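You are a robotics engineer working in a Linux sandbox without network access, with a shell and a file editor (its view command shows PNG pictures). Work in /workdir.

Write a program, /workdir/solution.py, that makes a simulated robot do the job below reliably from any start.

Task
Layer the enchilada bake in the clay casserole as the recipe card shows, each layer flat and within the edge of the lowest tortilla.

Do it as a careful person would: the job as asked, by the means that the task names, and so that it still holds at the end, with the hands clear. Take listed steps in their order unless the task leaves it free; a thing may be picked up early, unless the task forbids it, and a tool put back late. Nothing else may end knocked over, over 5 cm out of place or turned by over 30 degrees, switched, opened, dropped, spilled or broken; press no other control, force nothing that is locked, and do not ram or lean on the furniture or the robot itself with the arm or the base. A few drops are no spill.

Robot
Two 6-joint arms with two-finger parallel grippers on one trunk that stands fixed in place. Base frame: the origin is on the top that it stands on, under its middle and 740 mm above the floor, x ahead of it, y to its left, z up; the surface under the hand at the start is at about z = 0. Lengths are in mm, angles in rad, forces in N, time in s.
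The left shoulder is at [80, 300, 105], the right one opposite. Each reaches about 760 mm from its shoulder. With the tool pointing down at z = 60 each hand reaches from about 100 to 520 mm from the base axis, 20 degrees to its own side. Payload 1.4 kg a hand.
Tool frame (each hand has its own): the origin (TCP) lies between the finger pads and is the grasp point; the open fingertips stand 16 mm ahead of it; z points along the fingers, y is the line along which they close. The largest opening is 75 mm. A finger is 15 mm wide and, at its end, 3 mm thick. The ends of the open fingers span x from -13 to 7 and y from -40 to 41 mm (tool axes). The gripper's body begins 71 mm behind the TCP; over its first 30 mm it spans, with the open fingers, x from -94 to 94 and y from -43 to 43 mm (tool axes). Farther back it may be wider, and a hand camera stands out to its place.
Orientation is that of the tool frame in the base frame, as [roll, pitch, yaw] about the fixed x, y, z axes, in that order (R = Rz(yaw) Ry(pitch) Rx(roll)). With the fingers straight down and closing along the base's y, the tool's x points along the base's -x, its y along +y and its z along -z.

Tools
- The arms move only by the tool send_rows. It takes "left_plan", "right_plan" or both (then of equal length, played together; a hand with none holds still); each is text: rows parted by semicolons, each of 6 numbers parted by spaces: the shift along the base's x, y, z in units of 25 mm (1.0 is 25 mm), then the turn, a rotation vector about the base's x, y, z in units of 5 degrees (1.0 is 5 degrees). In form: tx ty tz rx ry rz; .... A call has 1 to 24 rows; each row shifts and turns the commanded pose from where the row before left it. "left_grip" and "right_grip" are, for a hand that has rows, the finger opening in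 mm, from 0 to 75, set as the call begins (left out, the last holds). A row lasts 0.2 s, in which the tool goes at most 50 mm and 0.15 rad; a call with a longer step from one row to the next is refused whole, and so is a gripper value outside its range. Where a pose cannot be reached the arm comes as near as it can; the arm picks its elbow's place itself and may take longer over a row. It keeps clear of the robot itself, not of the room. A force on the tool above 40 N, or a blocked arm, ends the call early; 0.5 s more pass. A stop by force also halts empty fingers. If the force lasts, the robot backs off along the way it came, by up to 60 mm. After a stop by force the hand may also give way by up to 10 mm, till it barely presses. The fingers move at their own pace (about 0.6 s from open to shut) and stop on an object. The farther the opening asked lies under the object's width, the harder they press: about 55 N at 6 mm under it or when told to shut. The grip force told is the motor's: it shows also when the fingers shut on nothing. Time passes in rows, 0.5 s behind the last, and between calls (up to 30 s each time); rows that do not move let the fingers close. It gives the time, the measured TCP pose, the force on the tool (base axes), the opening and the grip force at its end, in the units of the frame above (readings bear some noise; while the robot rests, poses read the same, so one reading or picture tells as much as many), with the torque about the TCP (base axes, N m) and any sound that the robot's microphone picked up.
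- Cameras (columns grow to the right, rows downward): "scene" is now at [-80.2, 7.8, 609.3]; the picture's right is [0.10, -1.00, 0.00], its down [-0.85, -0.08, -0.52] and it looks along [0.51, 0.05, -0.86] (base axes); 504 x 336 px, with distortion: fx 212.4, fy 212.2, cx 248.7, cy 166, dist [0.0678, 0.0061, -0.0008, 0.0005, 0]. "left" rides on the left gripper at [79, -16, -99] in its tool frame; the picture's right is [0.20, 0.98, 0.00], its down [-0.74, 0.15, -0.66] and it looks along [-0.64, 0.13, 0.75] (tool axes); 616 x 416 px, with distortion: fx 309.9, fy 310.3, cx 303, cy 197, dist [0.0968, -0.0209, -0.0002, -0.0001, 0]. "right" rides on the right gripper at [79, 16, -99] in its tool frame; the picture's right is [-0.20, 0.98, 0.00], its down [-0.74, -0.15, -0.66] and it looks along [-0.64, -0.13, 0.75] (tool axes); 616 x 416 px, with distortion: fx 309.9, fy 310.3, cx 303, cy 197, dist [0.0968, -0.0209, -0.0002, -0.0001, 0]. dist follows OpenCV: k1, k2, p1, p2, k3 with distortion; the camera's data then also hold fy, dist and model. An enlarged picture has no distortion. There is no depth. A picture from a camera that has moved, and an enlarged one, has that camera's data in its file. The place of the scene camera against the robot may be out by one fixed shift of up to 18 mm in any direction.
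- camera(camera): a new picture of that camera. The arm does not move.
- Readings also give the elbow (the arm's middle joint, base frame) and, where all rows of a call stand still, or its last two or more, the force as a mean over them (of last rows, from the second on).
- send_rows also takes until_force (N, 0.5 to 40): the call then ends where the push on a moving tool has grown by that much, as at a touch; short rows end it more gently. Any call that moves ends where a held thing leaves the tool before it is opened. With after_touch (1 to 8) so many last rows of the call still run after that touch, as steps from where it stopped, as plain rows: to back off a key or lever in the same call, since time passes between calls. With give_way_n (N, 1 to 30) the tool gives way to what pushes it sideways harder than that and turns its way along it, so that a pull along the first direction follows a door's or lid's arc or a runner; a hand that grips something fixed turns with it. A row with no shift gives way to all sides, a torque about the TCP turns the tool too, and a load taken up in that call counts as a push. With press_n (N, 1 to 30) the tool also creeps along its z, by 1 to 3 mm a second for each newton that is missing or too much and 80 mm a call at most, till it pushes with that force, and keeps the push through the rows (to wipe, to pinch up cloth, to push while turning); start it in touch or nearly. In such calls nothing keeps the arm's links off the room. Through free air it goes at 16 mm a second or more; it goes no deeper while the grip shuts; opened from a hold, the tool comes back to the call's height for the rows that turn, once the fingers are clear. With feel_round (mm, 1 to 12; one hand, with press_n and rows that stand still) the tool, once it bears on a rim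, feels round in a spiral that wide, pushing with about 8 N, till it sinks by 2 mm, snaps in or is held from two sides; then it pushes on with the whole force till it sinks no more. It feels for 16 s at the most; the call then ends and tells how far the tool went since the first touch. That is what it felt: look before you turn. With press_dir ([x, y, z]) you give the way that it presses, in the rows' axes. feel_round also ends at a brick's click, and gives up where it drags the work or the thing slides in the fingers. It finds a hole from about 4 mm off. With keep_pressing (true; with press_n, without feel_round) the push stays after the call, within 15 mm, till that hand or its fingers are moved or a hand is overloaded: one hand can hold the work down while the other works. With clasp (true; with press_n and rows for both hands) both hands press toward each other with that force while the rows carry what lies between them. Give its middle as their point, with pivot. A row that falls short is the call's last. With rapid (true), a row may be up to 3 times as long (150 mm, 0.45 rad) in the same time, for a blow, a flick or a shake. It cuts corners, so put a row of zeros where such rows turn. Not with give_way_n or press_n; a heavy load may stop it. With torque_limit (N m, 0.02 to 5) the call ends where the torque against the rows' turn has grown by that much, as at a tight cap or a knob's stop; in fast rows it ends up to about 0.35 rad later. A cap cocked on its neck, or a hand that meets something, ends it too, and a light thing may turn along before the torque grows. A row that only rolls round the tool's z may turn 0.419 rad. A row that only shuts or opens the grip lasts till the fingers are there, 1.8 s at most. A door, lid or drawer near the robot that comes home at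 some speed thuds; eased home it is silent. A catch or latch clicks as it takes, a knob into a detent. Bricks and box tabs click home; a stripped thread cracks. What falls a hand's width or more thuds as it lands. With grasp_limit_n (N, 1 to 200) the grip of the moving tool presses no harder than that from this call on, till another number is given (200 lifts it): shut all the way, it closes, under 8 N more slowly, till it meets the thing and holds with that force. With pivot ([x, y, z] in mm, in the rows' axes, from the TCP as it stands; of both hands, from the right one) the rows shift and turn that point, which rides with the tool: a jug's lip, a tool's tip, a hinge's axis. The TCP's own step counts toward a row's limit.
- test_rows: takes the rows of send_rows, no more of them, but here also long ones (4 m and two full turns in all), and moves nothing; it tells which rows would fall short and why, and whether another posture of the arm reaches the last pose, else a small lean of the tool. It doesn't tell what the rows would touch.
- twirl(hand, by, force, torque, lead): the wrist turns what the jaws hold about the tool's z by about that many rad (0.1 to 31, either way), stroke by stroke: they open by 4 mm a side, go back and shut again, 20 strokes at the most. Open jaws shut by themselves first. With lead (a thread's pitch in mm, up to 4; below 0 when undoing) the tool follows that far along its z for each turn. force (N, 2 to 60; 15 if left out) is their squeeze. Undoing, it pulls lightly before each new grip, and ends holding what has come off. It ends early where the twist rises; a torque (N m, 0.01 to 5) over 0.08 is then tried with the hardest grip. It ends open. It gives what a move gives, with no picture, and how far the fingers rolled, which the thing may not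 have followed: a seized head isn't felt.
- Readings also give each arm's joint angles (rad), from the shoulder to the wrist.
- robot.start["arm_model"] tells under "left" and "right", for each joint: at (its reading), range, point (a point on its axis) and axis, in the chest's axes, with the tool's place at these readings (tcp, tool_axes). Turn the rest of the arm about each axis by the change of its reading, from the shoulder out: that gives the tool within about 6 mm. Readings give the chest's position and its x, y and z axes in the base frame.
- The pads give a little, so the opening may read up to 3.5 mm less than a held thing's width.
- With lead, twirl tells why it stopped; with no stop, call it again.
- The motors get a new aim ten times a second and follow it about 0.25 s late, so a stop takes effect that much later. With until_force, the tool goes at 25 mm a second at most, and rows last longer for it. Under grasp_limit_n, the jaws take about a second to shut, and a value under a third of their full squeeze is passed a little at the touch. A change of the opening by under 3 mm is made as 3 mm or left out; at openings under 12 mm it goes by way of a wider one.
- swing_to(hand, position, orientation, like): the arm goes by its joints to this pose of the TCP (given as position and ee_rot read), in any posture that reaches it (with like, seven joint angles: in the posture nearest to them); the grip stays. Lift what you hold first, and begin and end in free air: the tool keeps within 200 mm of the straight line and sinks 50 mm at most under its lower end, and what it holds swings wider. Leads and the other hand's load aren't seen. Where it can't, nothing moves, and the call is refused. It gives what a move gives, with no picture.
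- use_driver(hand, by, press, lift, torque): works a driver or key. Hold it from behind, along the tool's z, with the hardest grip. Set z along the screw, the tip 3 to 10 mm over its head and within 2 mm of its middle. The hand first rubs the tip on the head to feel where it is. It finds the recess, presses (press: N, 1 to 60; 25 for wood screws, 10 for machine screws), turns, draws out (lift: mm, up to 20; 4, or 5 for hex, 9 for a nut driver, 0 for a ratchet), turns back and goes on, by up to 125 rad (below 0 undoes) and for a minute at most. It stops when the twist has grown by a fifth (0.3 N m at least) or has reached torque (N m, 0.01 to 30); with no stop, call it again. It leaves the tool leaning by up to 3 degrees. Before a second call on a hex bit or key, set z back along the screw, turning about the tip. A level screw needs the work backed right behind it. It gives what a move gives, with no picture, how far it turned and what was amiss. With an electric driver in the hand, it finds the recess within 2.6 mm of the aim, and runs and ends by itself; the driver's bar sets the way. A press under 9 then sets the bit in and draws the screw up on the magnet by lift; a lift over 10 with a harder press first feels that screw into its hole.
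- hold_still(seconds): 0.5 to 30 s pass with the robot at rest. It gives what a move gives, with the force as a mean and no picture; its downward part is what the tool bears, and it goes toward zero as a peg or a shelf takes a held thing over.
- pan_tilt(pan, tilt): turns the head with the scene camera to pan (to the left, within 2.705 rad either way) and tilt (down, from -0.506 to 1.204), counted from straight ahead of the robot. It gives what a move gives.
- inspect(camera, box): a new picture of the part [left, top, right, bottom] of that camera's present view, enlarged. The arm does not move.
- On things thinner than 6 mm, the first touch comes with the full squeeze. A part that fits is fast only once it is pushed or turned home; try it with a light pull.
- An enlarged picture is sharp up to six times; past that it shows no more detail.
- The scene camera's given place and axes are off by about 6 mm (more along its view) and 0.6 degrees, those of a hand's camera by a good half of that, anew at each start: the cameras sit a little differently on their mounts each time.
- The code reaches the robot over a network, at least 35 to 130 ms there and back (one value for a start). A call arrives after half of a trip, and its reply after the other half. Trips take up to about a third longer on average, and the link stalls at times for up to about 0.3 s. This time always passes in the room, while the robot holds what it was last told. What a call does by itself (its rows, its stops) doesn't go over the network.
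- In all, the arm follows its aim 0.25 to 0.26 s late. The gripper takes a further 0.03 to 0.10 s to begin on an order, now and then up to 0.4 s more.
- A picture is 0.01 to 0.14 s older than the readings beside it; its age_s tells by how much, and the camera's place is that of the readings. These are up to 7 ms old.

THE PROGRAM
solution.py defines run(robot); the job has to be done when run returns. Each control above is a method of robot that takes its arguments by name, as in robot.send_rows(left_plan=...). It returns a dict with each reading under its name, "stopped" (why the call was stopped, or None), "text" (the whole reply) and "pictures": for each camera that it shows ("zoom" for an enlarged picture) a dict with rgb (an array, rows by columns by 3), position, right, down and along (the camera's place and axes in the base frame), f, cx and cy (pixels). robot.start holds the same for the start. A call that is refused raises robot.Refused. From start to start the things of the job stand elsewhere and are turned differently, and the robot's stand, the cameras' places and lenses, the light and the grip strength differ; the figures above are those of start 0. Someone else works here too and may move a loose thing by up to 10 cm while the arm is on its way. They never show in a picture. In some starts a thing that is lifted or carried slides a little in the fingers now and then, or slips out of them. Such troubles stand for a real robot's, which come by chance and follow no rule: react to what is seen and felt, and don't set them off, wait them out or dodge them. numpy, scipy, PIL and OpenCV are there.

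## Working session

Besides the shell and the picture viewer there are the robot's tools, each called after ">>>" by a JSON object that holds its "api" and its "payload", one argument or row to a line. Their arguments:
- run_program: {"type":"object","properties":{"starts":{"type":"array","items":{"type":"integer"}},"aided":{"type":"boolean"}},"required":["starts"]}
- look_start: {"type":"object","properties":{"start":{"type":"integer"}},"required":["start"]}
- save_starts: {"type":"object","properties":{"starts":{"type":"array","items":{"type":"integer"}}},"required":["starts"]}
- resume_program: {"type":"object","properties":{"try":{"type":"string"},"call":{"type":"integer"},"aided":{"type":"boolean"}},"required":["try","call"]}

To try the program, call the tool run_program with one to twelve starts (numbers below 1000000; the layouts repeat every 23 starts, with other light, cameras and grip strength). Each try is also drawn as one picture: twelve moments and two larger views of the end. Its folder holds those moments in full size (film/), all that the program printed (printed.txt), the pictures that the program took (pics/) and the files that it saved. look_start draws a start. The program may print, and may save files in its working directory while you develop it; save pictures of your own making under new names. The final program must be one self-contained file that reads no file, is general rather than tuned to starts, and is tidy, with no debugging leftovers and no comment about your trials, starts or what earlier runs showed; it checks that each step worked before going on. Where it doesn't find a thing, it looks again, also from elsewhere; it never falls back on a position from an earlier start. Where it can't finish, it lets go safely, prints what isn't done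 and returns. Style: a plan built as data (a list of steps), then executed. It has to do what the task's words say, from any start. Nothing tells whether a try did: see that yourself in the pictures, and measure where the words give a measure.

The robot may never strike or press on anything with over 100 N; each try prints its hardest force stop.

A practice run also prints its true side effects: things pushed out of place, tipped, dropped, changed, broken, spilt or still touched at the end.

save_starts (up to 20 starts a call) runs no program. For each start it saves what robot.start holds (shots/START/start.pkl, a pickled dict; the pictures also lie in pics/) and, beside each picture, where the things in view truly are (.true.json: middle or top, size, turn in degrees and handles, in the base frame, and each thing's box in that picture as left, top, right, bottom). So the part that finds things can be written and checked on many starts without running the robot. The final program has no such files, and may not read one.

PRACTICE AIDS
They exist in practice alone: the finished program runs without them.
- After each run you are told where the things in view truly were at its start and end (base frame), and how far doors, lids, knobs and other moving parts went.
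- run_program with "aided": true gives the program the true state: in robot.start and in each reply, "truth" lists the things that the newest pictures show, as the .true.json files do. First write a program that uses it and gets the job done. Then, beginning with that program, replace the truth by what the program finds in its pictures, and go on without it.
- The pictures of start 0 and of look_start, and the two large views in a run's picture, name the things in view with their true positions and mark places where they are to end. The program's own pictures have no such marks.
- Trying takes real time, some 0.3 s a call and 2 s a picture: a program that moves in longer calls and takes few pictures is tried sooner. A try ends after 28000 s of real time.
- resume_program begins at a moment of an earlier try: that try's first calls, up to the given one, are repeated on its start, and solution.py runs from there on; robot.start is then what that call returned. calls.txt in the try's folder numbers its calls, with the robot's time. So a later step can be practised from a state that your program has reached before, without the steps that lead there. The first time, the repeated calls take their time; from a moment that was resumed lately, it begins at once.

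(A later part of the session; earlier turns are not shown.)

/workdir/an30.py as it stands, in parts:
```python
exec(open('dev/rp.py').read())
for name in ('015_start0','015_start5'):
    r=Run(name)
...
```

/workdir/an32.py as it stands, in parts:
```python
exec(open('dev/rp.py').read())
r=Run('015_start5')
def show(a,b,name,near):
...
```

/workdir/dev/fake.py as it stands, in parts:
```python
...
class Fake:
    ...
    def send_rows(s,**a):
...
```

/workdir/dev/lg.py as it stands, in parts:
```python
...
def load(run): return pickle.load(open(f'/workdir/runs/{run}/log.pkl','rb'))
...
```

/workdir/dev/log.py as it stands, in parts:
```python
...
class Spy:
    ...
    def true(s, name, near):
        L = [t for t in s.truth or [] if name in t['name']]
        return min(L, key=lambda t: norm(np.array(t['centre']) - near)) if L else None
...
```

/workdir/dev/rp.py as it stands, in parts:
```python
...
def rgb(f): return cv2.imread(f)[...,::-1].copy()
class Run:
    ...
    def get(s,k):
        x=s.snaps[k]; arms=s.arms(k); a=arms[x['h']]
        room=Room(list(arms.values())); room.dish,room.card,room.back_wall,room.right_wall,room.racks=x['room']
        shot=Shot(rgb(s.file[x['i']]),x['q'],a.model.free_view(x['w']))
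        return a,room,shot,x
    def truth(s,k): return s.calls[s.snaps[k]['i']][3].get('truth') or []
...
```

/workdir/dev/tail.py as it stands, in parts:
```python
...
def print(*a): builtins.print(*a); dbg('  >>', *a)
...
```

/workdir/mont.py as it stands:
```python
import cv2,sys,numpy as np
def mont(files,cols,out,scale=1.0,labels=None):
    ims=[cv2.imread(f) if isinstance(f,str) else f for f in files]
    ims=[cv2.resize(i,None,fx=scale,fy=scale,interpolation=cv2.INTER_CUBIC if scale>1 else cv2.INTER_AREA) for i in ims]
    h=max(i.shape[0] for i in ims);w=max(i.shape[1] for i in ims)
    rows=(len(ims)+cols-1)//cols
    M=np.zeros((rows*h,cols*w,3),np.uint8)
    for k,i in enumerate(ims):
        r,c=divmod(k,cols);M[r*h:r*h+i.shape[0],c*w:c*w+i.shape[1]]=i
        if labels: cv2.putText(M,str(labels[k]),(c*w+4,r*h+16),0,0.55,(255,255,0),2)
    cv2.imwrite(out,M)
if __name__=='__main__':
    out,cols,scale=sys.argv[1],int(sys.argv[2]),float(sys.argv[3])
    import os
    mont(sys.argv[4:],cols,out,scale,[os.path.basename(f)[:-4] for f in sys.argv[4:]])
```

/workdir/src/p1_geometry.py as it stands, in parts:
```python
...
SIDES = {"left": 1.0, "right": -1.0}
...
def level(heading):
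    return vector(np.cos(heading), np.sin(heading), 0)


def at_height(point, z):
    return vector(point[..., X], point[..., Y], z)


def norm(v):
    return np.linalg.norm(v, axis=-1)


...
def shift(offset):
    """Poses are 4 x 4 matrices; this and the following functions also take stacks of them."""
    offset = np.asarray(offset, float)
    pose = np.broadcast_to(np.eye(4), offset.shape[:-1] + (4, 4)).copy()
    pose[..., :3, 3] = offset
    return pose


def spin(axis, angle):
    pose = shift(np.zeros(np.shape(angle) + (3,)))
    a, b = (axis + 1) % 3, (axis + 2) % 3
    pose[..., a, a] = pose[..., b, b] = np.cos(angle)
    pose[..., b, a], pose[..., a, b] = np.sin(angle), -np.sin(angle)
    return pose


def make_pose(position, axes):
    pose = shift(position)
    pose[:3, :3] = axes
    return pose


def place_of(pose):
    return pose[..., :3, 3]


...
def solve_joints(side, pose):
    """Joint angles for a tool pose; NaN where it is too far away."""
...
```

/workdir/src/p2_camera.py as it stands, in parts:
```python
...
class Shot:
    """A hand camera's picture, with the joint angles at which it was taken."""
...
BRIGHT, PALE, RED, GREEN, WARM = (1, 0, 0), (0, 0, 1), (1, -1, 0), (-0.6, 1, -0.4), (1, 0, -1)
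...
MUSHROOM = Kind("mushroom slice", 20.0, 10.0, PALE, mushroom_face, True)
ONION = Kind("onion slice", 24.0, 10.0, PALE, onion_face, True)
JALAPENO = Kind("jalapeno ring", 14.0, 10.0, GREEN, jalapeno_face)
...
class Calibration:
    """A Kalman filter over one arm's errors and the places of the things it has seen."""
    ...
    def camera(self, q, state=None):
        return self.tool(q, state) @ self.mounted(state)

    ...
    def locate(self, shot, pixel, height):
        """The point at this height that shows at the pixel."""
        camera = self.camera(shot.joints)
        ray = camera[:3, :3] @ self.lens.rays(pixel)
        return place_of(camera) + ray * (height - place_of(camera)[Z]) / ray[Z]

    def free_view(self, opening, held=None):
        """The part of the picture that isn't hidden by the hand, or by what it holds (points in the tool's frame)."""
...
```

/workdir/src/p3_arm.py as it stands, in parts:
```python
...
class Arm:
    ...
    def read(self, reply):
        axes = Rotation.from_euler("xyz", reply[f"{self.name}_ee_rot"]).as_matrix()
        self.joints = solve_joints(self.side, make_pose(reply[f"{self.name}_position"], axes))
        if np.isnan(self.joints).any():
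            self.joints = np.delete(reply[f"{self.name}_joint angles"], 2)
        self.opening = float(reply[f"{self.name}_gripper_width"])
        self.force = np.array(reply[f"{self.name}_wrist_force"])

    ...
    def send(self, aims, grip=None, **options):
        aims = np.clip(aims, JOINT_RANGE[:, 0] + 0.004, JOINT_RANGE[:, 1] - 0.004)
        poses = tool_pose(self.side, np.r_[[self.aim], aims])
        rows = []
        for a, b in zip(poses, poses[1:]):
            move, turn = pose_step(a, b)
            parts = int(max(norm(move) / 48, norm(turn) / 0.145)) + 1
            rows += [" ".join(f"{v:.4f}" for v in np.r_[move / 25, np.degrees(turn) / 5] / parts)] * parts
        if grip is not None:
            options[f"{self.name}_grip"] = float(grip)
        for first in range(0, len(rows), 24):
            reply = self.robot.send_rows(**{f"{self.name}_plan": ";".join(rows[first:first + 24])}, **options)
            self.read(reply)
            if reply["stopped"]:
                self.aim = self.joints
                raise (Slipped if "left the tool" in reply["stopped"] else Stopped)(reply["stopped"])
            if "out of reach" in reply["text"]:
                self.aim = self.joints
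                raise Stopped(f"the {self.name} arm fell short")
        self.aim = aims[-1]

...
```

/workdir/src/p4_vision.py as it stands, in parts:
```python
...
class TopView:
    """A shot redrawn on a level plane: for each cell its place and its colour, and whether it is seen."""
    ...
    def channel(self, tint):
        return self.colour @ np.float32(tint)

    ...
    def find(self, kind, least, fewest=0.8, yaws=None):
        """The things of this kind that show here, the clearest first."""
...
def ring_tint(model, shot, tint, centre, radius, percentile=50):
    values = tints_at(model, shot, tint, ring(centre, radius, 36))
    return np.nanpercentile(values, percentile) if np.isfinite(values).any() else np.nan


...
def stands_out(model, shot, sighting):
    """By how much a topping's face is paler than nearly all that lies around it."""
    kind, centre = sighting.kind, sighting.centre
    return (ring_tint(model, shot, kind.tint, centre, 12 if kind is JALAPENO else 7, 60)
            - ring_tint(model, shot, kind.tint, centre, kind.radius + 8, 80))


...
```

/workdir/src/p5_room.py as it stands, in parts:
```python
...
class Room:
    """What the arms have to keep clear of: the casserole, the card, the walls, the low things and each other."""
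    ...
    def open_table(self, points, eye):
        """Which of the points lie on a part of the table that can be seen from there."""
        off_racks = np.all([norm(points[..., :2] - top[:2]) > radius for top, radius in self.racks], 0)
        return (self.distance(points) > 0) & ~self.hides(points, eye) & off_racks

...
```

```bash
cd /workdir && cat > an33.py <<'EOF'
exec(open('dev/rp.py').read())
import collections
seen=collections.defaultdict(dict)
for f in glob.glob('shots/*/pics/*.true.json')+glob.glob('shots/*/*.true.json'):
    d=json.load(open(f)); d=d if isinstance(d,list) else d.get('things',d)
    s=int(f.split('/')[1])
    for t in d:
        if t.get('tilt',0)>2 and 'card' not in t['name']: seen[s][t['name'][:4]+str(np.round(t['centre']).astype(int).tolist())]=t['tilt']
for s in sorted(seen): print(s,s%23,seen[s])
for name in ('015_start0','015_start5'):
    r=Run(name); side=None
    for i,(n,kw,tag,rep) in enumerate(r.calls):
        h='left' if 'left_grip' in kw else 'right'
        if kw.get(h+'_grip')==12:
            d=np.array([t for t in rep['truth'] if 'cass' in t['name']][0]['centre'],float); d[2]=0
            out=[]
            for j in range(i-3,i+2):
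                if r.calls[j][0]!='send_rows': continue
                T=sorted([t for t in r.calls[j][3]['truth'] if 'corners' in str(t.keys()) and norm((t['centre']-d)[:2])<70],key=lambda t:t['centre'][2])[-2:]
                out.append(' '.join(str(np.round(t['centre']-d).astype(int).tolist()).replace(' ','') for t in T))
            print(name[-1],tag[:8],' | '.join(out))
EOF
python an33.py
```

```text
1 1 {'jala[563, -321, 11]': 30}
5 5 {'jala[454, -341, 13]': 38}
8 8 {'mush[416, -196, 12]': 25, 'onio[564, -304, 11]': 23}
11 11 {'onio[572, -278, 9]': 16}
12 12 {'onio[387, -188, 10]': 14}
15 15 {'mush[474, -118, 10]': 18, 'onio[450, -384, 9]': 14}
16 16 {'onio[568, -161, 9]': 22}
17 17 {'mush[413, -97, 13]': 25, 'jala[497, -90, 10]': 21}
20 20 {'mush[491, -354, 9]': 14}
21 21 {'mush[399, -347, 11]': 19}
24 1 {'jala[563, -321, 11]': 30}
28 5 {'jala[454, -341, 13]': 38}
31 8 {'mush[416, -196, 12]': 25, 'onio[564, -304, 11]': 23}
34 11 {'onio[572, -278, 9]': 16}
38 15 {'mush[474, -118, 10]': 18, 'onio[450, -384, 9]': 14}
39 16 {'onio[568, -161, 9]': 22}
0 layer 1, [9,-2,9] | [9,-1,9] | [9,-1,9] | [9,-1,9] | [8,-1,8]
0 layer 2, [8,-2,8] [12,-8,11] | [7,-3,8] [12,-9,11] | [7,-4,8] [11,-9,11] | [7,-4,8] [12,-9,12] | [6,-4,8] [11,-10,10]
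0 layer 4, [-32,21,14] [17,-4,22] | [-32,21,14] [12,0,21] | [-32,20,14] [12,-1,20] | [-32,20,14] [12,-1,18]
0 layer 5, [12,-1,18] [11,3,26] | [12,-1,18] [7,-2,24] | [12,-1,18] [7,-2,24] | [12,-1,18] [7,-3,22]
0 layer 7, [-26,31,24] [20,-4,31] | [-26,31,24] [16,0,30] | [-26,31,24] [16,0,29] | [-26,31,24] [16,0,28]
0 layer 8, [16,-1,28] [10,-3,36] | [16,-1,28] [10,-3,37] | [16,0,28] [10,-2,36] | [16,-1,28] [10,-3,35]
5 layer 1, [0,-2,10] | [-2,-1,10] | [-2,-1,10] | [-3,-1,9]
5 layer 2, [-3,-1,8] [6,-8,15] | [-3,-1,8] [0,-4,12] | [-3,-1,8] [0,-4,12] | [-3,-1,8] [-1,-4,10]
5 layer 4, [10,21,10] [-2,1,21] | [10,21,10] [-3,1,20] | [10,21,10] [-3,1,19] | [10,21,10] [-3,1,18]
5 layer 5, [-3,2,18] [1,7,26] | [-3,2,18] [-3,0,25] | [-3,2,18] [-3,0,24] | [-3,2,18] [-3,0,23]
5 layer 7, [-7,13,23] [-6,-7,34] | [-7,13,23] [-7,-7,33] | [-6,12,23] [-6,-7,31] | [-7,12,23] [-6,-7,29]
5 layer 8, [-7,-9,29] [-3,4,38] | [-7,-10,30] [-4,2,39] | [-7,-9,29] [-4,2,38] | [-7,-9,29] [-4,2,37]
```

```bash
cd /workdir && cp solution.py old/sol_015.py && cat > solution.py <<'EOF'
import numpy as np
def run(robot):
    def show(tag, r):
        T=[(t['name'][:9],np.round(np.array(t['centre'])-[352,129,0]).astype(int).tolist(),t.get('tilt')) for t in r['truth'] if np.hypot(t['centre'][0]-352,t['centre'][1]-129)<100 and 'cass' not in t['name']]
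        print(tag, r['right_position'], T)
    rows=lambda v,n: ';'.join([' '.join('%.4f'%(x/25/n) for x in v)+' 0 0 0']*n)
    show('down', robot.send_rows(right_plan=rows([3.3,12.5,-57],7)))
    show('open', robot.send_rows(right_plan=rows([0,0,0],2), right_grip=44))
    show('up', robot.send_rows(right_plan=rows([0,-10,70],6)))
    show('wait', robot.hold_still(seconds=2))
EOF
```

```text
(no output)
```

>>> {"api": "resume_program", "payload": {
  "try": "015_start0",
  "call": 144,
  "aided": true
}}

```text
start 0: the program ran to its end; ended at 227 s after 4 calls; force stops 0; side effects: none; picture: runs/016_start0/film.png
truly, at the start (base frame, mm): sauced tortilla middle [258.0, 362.0, 19.0], its own corners [[303.0, 310.0, 18.0], [311.0, 406.0, 19.0], [214.0, 415.0, 19.0], [206.0, 317.0, 19.0]], 100% lying open; sauced tortilla middle [273.0, 527.0, 19.0], its own corners [[338.0, 505.0, 19.0], [295.0, 592.0, 19.0], [207.0, 550.0, 19.0], [250.0, 461.0, 19.0]], 100% lying open; sauced tortilla middle [413.0, 432.0, 19.0], its own corners [[481.0, 447.0, 19.0], [399.0, 499.0, 19.0], [347.0, 418.0, 19.0], [428.0, 364.0, 19.0]], 100% lying open; cheese slice middle [282.0, -118.0, 19.0], its own corners [[313.0, -165.0, 19.0], [328.0, -87.0, 19.0], [251.0, -72.0, 19.0], [235.0, -150.0, 19.0]], 100% lying open; cheese slice middle [256.0, -248.0, 19.0], its own corners [[303.0, -278.0, 19.0], [285.0, -201.0, 19.0], [208.0, -218.0, 19.0], [225.0, -296.0, 19.0]], 100% lying open; cheese slice middle [230.0, -377.0, 19.0], its own corners [[286.0, -385.0, 19.0], [238.0, -323.0, 19.0], [175.0, -369.0, 19.0], [221.0, -433.0, 19.0]], 100% lying open; mushroom slice middle [544.0, -336.0, 13.0], turned 103.0 degrees; mushroom slice middle [414.0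, -219.0, 13.0], turned -90.0 degrees; mushroom slice middle [414.0, -299.0, 13.0], turned -83.0 degrees; onion slice middle [511.0, -141.0, 13.0], turned -139.0 degrees; onion slice middle [596.0, -124.0, 5.0], turned 88.0 degrees; onion slice middle [498.0, -63.0, 5.0], turned -70.0 degrees; jalapeno ring middle [436.0, -59.0, 5.0], turned 172.0 degrees; jalapeno ring middle [622.0, -341.0, 5.0], turned 172.0 degrees; jalapeno ring middle [487.0, -208.0, 13.0], turned -179.0 degrees; clay casserole middle [352.0, 129.0, 22.0], turned -96.0 degrees
truly, at the end (base frame, mm): sauced tortilla middle [261.0, 363.0, 19.0], its own corners [[304.0, 310.0, 18.0], [314.0, 407.0, 19.0], [217.0, 417.0, 19.0], [207.0, 319.0, 19.0]], 100% lying open; sauced tortilla middle [358.0, 125.0, 8.0], its own corners [[413.0, 83.0, 8.0], [400.0, 179.0, 8.0], [304.0, 166.0, 13.0], [316.0, 69.0, 8.0]], 100% lying open; sauced tortilla middle [416.0, 431.0, 19.0], its own corners [[485.0, 445.0, 19.0], [403.0, 498.0, 19.0], [350.0, 418.0, 19.0], [430.0, 363.0, 19.0]], 100% lying open; cheese slice middle [363.0, 119.0, 10.0], its own corners [[308.0, 114.0, 10.0], [369.0, 64.0, 10.0], [419.0, 125.0, 10.0], [357.0, 175.0, 10.0]], 100% lying open; cheese slice middle [256.0, -248.0, 19.0], its own corners [[303.0, -278.0, 19.0], [286.0, -201.0, 19.0], [209.0, -218.0, 19.0], [226.0, -296.0, 19.0]], 100% lying open; cheese slice middle [230.0, -377.0, 19.0], its own corners [[286.0, -386.0, 19.0], [238.0, -323.0, 19.0], [175.0, -369.0, 19.0], [221.0, -433.0, 19.0]], 100% lying open; mushroom slice middle [341.0, 102.0, 16.0], turned -23.0 degrees; onion slice middle [511.0, -141.0, 13.0], turned -138.0 degrees; onion slice middle [498.0, -63.0, 5.0], turned -70.0 degrees; jalapeno ring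 middle [436.0, -59.0, 5.0], turned 172.0 degrees; clay casserole middle [352.0, 129.0, 22.0], turned -96.0 degrees; square slatted rack middle [342.0, 439.0, 9.0], turned -96.0 degrees; recipe card middle [647.0, 130.0, 133.0], turned -91.0 degrees; filling board middle [471.0, -219.0, 4.0], turned -90.0 degrees; long slatted rack middle [256.0, -248.0, 9.0], turned -101.0 degrees
down [336.8, 99.0, 43.0] [('sauced to', [6, -4, 8], None), ('cheese sl', [11, -10, 10], None), ('mushroom ', [-11, -27, 23], 1)]
open [336.7, 99.2, 41.9] [('sauced to', [6, -4, 8], None), ('cheese sl', [11, -10, 10], None), ('mushroom ', [-11, -27, 16], 0)]
up [334.1, 87.9, 95.5] [('sauced to', [6, -4, 8], None), ('cheese sl', [11, -10, 10], None), ('mushroom ', [-11, -27, 16], 0)]
wait [333.9, 88.3, 96.3] [('sauced to', [6, -4, 8], None), ('cheese sl', [11, -10, 10], None), ('mushroom ', [-11, -27, 16], 0)]
```

```bash
cd /workdir && cat dev/ds.py | head -40; cat > an34.py <<'EOF'
exec(open('dev/rp.py').read())
R={n:Run('015_start'+n) for n in '05'}
L=[('0',73),('0',94),('5',45),('5',98),('5',110),('0',135)]
ims=[]
for n,k in L:
    a,room,shot,x=R[n].get(k)
    g=shot.channel(GREEN); g2=shot.channel((-1,1,0))
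    ims.append(cv2.applyColorMap(np.uint8(np.clip((g+0.1)/0.6*255,0,255)),cv2.COLORMAP_TURBO))
mont(ims,3,'tmp/m.png',0.6,L)
EOF
python an34.py
```

```text
import sys; sys.path.insert(0,'/workdir/dev')
from lg import *
import json
def all_things(st,calls):
    T=list(st['truth'])
    for c in calls:
        for t in c[3].get('truth') or []:
            if not any(o['name']==t['name'] and norm(np.array(o['centre'])-t['centre'])<8 for o in T): T.append(t)
    return T
def shots_of(run):
    st,calls=load(run); P=pics(run,calls); out=[]; last={h:st for h in SIDES}
    for i,(name,kw,tag,r) in enumerate(calls):
        if name=='send_rows':
            for h in SIDES: last[h]=r
        if i in P and name=='camera' and kw['camera'] in SIDES:
            h=kw['camera']; out.append(dict(h=h,tag=tag,file=P[i],q=solve_joints(SIDES[h],rpose(last[h],h)),w=last[h][h+'_gripper_width'],i=i))
    return st,calls,out
RUNS=[f'013_start{s}' for s in (0,1,2,3,6,7,8,9,10,12,15,17)]
def rgb(f): return np.array(Image.open(f).convert('RGB'))
def fresh(run,st,h):
    pic=dict(st['pictures'][h],rgb=rgb(f'/workdir/runs/{run}/pics/000_{h}.png'))
    return Calibration(SIDES[h],solve_joints(SIDES[h],rpose(st,h)),pic)
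def mkshot(m,x): return Shot(rgb(x['file']),x['q'],m.free_view(x['w']))
KIND={'tort':TORTILLA,'chee':CHEESE,'cass':DISH}; TOP={'mush':MUSHROOM,'onio':ONION,'jala':JALAPENO}
def kind_of(t): return next((k for n,k in KIND.items() if n in t['name']),None)
def dataset(tags=None,runs=None):
    D=pickle.load(open('/workdir/tmp/cal13.pkl','rb'))
    for run,(st,S,T) in D.items():
        if runs and run not in runs: continue
        M={h:fresh(run,st,h) for h in SIDES}
        for x in S:
            if tags and x['tag'] not in tags: continue
            m=M[x['h']]; m.state=x['state'][:25].copy(); m.covariance=x['cov'][:25,:25].copy(); m.landmarks=[]
            yield run,m,mkshot(m,x),x,T
```

View /workdir/tmp/m.png

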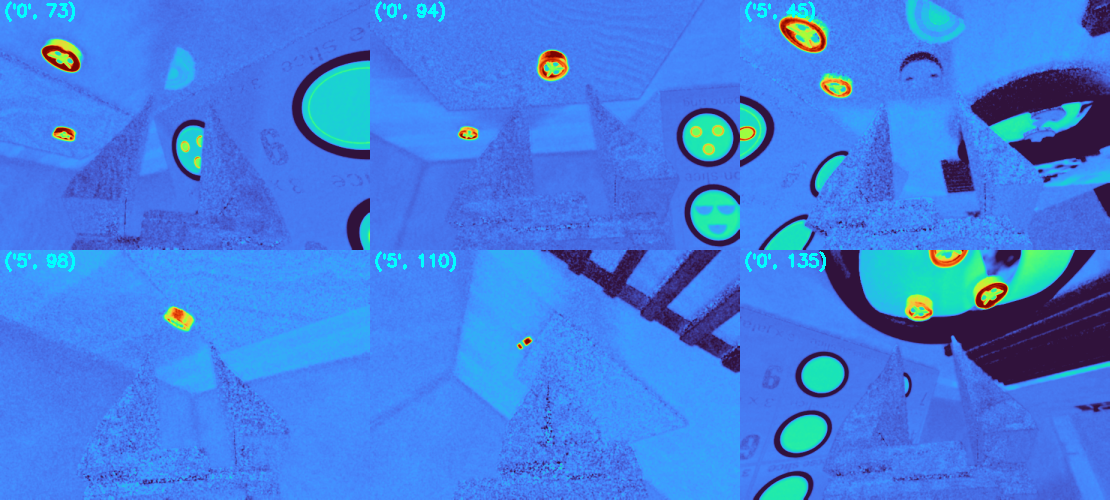

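```bash
cd /workdir && cat > dev/tds.py <<'EOF'
"""Topping dataset: (name, model, shot, room, truth list, centre of interest) over runs 013 and later."""
exec(open('/workdir/dev/rp.py').read())
TOP={'mush':MUSHROOM,'onio':ONION,'jala':JALAPENO}
def tkind(t): return TOP.get(t['name'][:4])
def true_room(T):
    room=Room([])
    for t in T:
        if 'cass' in t['name']: room.dish=at_height(np.array(t['centre'],float),43)
        if 'card' in t['name']:
            a=np.radians(t['yaw']+90); room.card=shift(at_height(np.array(t['centre'],float)-96*level(a),0))@spin(Z,a)
    room.racks=[(np.array(t['centre'],float),(69 if 'tort' in t['name'] else 56)+24) for t in T if ('tort' in t['name'] or 'chee' in t['name']) and t['centre'][2]<25 and norm((t['centre']-room.dish)[:2])>120]
    return room
def old():
    D=pickle.load(open('/workdir/tmp/cal13.pkl','rb'))
    for run,(st,S,T) in D.items():
        M={}
        for h in SIDES:
            pic=dict(st['pictures'][h],rgb=rgb(f'/workdir/runs/{run}/pics/000_{h}.png'))
            M[h]=Calibration(SIDES[h],solve_joints(SIDES[h],make_pose(st[h+'_position'],Rotation.from_euler('xyz',st[h+'_ee_rot']).as_matrix())),pic)
        room=true_room(T); calls=pickle.load(open(f'/workdir/runs/{run}/log.pkl','rb'))[1]
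        for x in S:
            m=M[x['h']]; m.state=x['state'][:25].copy(); m.covariance=x['cov'][:25,:25].copy(); m.landmarks=[]
            now=[t for t in calls[x['i']][3]['truth'] if tkind(t)]
            if now: yield (run,x['tag'],x['file']),m,Shot(rgb(x['file']),x['q'],m.free_view(x['w'])),room,now
def new(names,fns=('view','take_topping')):
    for name in names:
        r=Run(name)
        for k,x in enumerate(r.snaps):
            if x['fn'][0] in fns and ('take_topping' in x['fn']) and 'find_dish' not in x['fn']:
                a,room,shot,x=r.get(k)
                yield (name,'pre' if x['fn'][0]=='take_topping' else x['fn'][1],r.file[x['i']]),a.model,shot,room,[t for t in r.truth(k) if tkind(t)]
EOF
cat > an35.py <<'EOF'
exec(open('dev/tds.py').read())
import itertools, collections
rows=[]; cnt=collections.Counter()
for name,m,shot,room,T in itertools.chain(old(),new(['015_start0','015_start5'])):
    cnt[name[0][:3],name[1]]+=1
    if name[1] in ('roll','rolls') or (name[1]=='search' and cnt[name[0][:3],name[1]]%3): continue
    cam=m.camera(shot.joints); c=m.locate(shot,np.array([308,130.]),14); eye=place_of(cam)
    if norm(c-eye)>450 or cam[2,2]>-0.1: continue
    view=TopView(m,shot,c,200,1.5,0.3); view.seen&=room.open_table(view.places,view.eye)
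    neutral=np.median(shot.channel(GREEN)[::4,::4]); nw=np.percentile(shot.channel(WARM)[::4,::4][shot.free[::4,::4]],75)
    for kd in (MUSHROOM,ONION):
        for s in view.find(kd,0.28):
            t=min(T,key=lambda t:norm((t['centre']-s.centre)[:2]),default=None)
            lab='none' if t is None or norm((t['centre']-s.centre)[:2])>30 else t['name'][:4] if norm((t['centre']-s.centre)[:2])<13 else 'near'
            ray=eye-s.centre
            rows.append((name,kd.name[:4],lab,s.score,stands_out(m,shot,s),ring_tint(m,shot,GREEN,s.centre,7)-neutral,ring_tint(m,shot,WARM,s.centre,7),ring_tint(m,shot,RED,s.centre,7),ray[2]/norm(ray),norm(ray),s.pixel,nw))
pickle.dump(rows,open('tmp/cands.pkl','wb')); print(cnt)
for kd in ('mush','onio'):
    for lab in ('mush','onio','jala','near','none'):
        A=np.array([r[3:8] for r in rows if r[1]==kd and r[2]==lab])
        if len(A): print(kd,lab,len(A),*[n+str(np.round(np.nanpercentile(A[:,i],[1,10,50,90,99]),2).tolist()).replace(' ','') for i,n in enumerate(['sc','so','G','W','R'])])
EOF
time python an35.py
```

```text
Counter({('015', 'search'): 179, ('013', 'survey'): 120, ('013', 'tort'): 72, ('013', 'chee'): 72, ('013', 'close'): 56, ('013', 'pre'): 54, ('013', 'scan'): 40, ('015', 'take_topping'): 25, ('015', 'pre'): 25})
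mush mush 288 sc[0.29,0.41,0.54,0.59,0.61] so[-0.07,0.2,0.39,0.75,0.8] G[-0.01,-0.0,0.0,0.01,0.03] W[0.21,0.3,0.39,0.49,0.56] R[0.06,0.1,0.16,0.21,0.25]
mush onio 51 sc[0.28,0.28,0.3,0.34,0.38] so[0.13,0.33,0.44,0.71,0.86] G[0.03,0.04,0.05,0.07,0.08] W[0.18,0.25,0.4,0.54,0.62] R[0.01,0.03,0.12,0.17,0.19]
mush jala 158 sc[0.28,0.29,0.33,0.38,0.41] so[-1.37,-0.94,-0.6,-0.37,-0.17] G[0.09,0.2,0.31,0.41,0.49] W[0.4,0.52,0.77,0.92,0.98] R[-0.26,-0.18,0.01,0.09,0.16]
mush near 144 sc[0.28,0.29,0.37,0.43,0.57] so[-1.56,-1.26,-0.75,0.32,0.51] G[-0.01,0.01,0.28,0.37,0.44] W[0.27,0.39,0.82,0.96,1.05] R[-0.23,-0.05,0.05,0.17,0.28]
mush none 452 sc[0.28,0.28,0.3,0.34,0.39] so[-1.44,-0.93,-0.2,0.14,0.4] G[-0.1,-0.09,-0.01,0.1,0.21] W[0.06,0.23,0.63,0.86,1.07] R[0.0,0.07,0.27,0.39,0.5]
onio mush 228 sc[0.28,0.32,0.38,0.46,0.49] so[-0.18,0.24,0.4,0.76,0.8] G[-0.02,-0.01,0.0,0.01,0.04] W[0.21,0.3,0.39,0.47,0.57] R[0.06,0.12,0.16,0.21,0.26]
onio onio 318 sc[0.29,0.39,0.56,0.6,0.64] so[-0.06,0.21,0.41,0.74,0.84] G[0.03,0.04,0.05,0.07,0.09] W[0.16,0.26,0.4,0.52,0.63] R[0.0,0.03,0.11,0.17,0.22]
onio jala 142 sc[0.28,0.29,0.33,0.37,0.4] so[-0.76,-0.49,-0.25,-0.11,-0.06] G[0.01,0.15,0.19,0.23,0.31] W[0.52,0.62,0.72,0.8,0.85] R[-0.04,0.02,0.08,0.15,0.27]
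onio near 174 sc[0.28,0.29,0.32,0.39,0.58] so[-0.91,-0.68,-0.28,0.32,0.5] G[-0.01,-0.0,0.03,0.25,0.36] W[0.01,0.15,0.64,0.79,0.85] R[-0.16,0.0,0.14,0.28,0.33]
onio none 3699 sc[0.28,0.29,0.33,0.4,0.46] so[-1.01,-0.57,-0.08,0.09,0.35] G[-0.1,-0.08,0.0,0.03,0.11] W[0.03,0.16,0.58,0.74,1.06] R[0.0,0.06,0.23,0.33,0.53]
real	8m43.621s
user	8m37.895s
sys	0m1.342s
```

```bash
cd /workdir && python - <<'EOF'
import pickle, numpy as np
rows=pickle.load(open('tmp/cands.pkl','rb'))
for kd in ('mush','onio'):
    R=[r for r in rows if r[1]==kd]
    A=np.array([[r[3],r[4],r[5],r[6],r[7],r[8],r[9],r[11]] for r in R]); lab=np.array([r[2] for r in R])
    sc,so,G,W,Rd,el,dist,nw=A.T; true=lab==kd; none=lab=='none'; other=(lab!=kd)&(lab!='near')&~none
    print(kd,'cool true',np.round(np.percentile((nw-W)[true],[1,5,10,50,90]),2),'none',np.round(np.nanpercentile((nw-W)[none],[50,75,90,99]),2), 'G',np.round(np.percentile(G[true],[0,1,5,50,95,99,100]),3))
    g=(abs(G)<0.03) if kd=='mush' else (G>0.025)&(G<0.11)
    tests={'so':so>0.04,'g':g,'g&so':g&(so>0.04),'g&(so|cool)':g&((so>0.04)|(nw-W>0.12)),'g&cool':g&(nw-W>0.08),'g&so>-.25':g&(so>-0.25)&(nw-W>0.05)}
    for n,t in tests.items():
        print('  ',n.ljust(12),*['>%.2f: true %d/%d none %d oth %d |'%(th,(true&t&(sc>th)).sum(),true.sum(),(none&t&(sc>th)).sum(),(other&t&(sc>th)).sum()) for th in (0.28,0.35,0.42)])
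    for r,ok in zip(R,none&g&(sc>0.4)&(so>-0.1)):
        if ok: print('     ',r[0][0],r[0][1],r[0][2][-13:],np.round(r[3:10],2),r[10].round())
EOF
```

```text
mush cool true [nan nan nan nan nan] none [0.08 0.2  0.47 0.65] G [nan nan nan nan nan nan nan]
   so           >0.28: true 277/288 none 73 oth 51 | >0.35: true 260/288 none 3 oth 4 | >0.42: true 248/288 none 0 oth 0 |
   g            >0.28: true 282/288 none 212 oth 0 | >0.35: true 265/288 none 8 oth 0 | >0.42: true 251/288 none 0 oth 0 |
   g&so         >0.28: true 272/288 none 65 oth 0 | >0.35: true 255/288 none 2 oth 0 | >0.42: true 243/288 none 0 oth 0 |
   g&(so|cool)  >0.28: true 280/288 none 131 oth 0 | >0.35: true 263/288 none 8 oth 0 | >0.42: true 250/288 none 0 oth 0 |
   g&cool       >0.28: true 281/288 none 130 oth 0 | >0.35: true 264/288 none 8 oth 0 | >0.42: true 250/288 none 0 oth 0 |
   g&so>-.25    >0.28: true 281/288 none 126 oth 0 | >0.35: true 264/288 none 3 oth 0 | >0.42: true 251/288 none 0 oth 0 |
onio cool true [0.04 0.12 0.15 0.28 0.36] none [0.12 0.45 0.54 0.67] G [0.028 0.031 0.038 0.052 0.076 0.088 0.09 ]
   so           >0.28: true 306/318 none 573 oth 219 | >0.35: true 289/318 none 314 oth 163 | >0.42: true 265/318 none 97 oth 61 |
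   g            >0.28: true 318/318 none 347 oth 11 | >0.35: true 296/318 none 110 oth 6 | >0.42: true 271/318 none 46 oth 5 |
   g&so         >0.28: true 306/318 none 42 oth 7 | >0.35: true 289/318 none 9 oth 6 | >0.42: true 265/318 none 5 oth 5 |
   g&(so|cool)  >0.28: true 314/318 none 115 oth 7 | >0.35: true 295/318 none 54 oth 6 | >0.42: true 270/318 none 23 oth 5 |
   g&cool       >0.28: true 310/318 none 109 oth 7 | >0.35: true 292/318 none 62 oth 6 | >0.42: true 267/318 none 25 oth 5 |
   g&so>-.25    >0.28: true 314/318 none 133 oth 7 | >0.35: true 294/318 none 61 oth 6 | >0.42: true 269/318 none 24 oth 5 |
      013_start0 scan 093_right.png [4.1000e-01 1.7000e-01 3.0000e-02 5.7000e-01 2.2000e-01 8.0000e-01
 4.3614e+02] [342.  46.]
      013_start8 survey /003_left.png [4.4000e-01 2.1000e-01 3.0000e-02 6.8000e-01 2.4000e-01 8.0000e-01
 3.3053e+02] [207.  44.]
      013_start8 survey /003_left.png [4.400e-01 2.500e-01 3.000e-02 6.900e-01 2.500e-01 7.000e-01 3.801e+02] [208. 108.]
      013_start8 scan 093_right.png [5.0000e-01 3.8000e-01 3.0000e-02 6.2000e-01 2.2000e-01 7.8000e-01
 4.4517e+02] [340. 117.]
      013_start8 scan 093_right.png [4.4000e-01 3.2000e-01 3.0000e-02 6.1000e-01 2.1000e-01 8.3000e-01
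 4.1688e+02] [315.  56.]
      013_start12 survey 026_right.png [5.1000e-01 2.3000e-01 4.0000e-02 1.8000e-01 4.0000e-02 5.9000e-01
 4.7804e+02] [524.  21.]
      013_start12 close 129_right.png [4.3000e-01 2.0000e-02 4.0000e-02 1.5000e-01 2.0000e-02 5.2000e-01
 4.5223e+02] [435.  14.]
```

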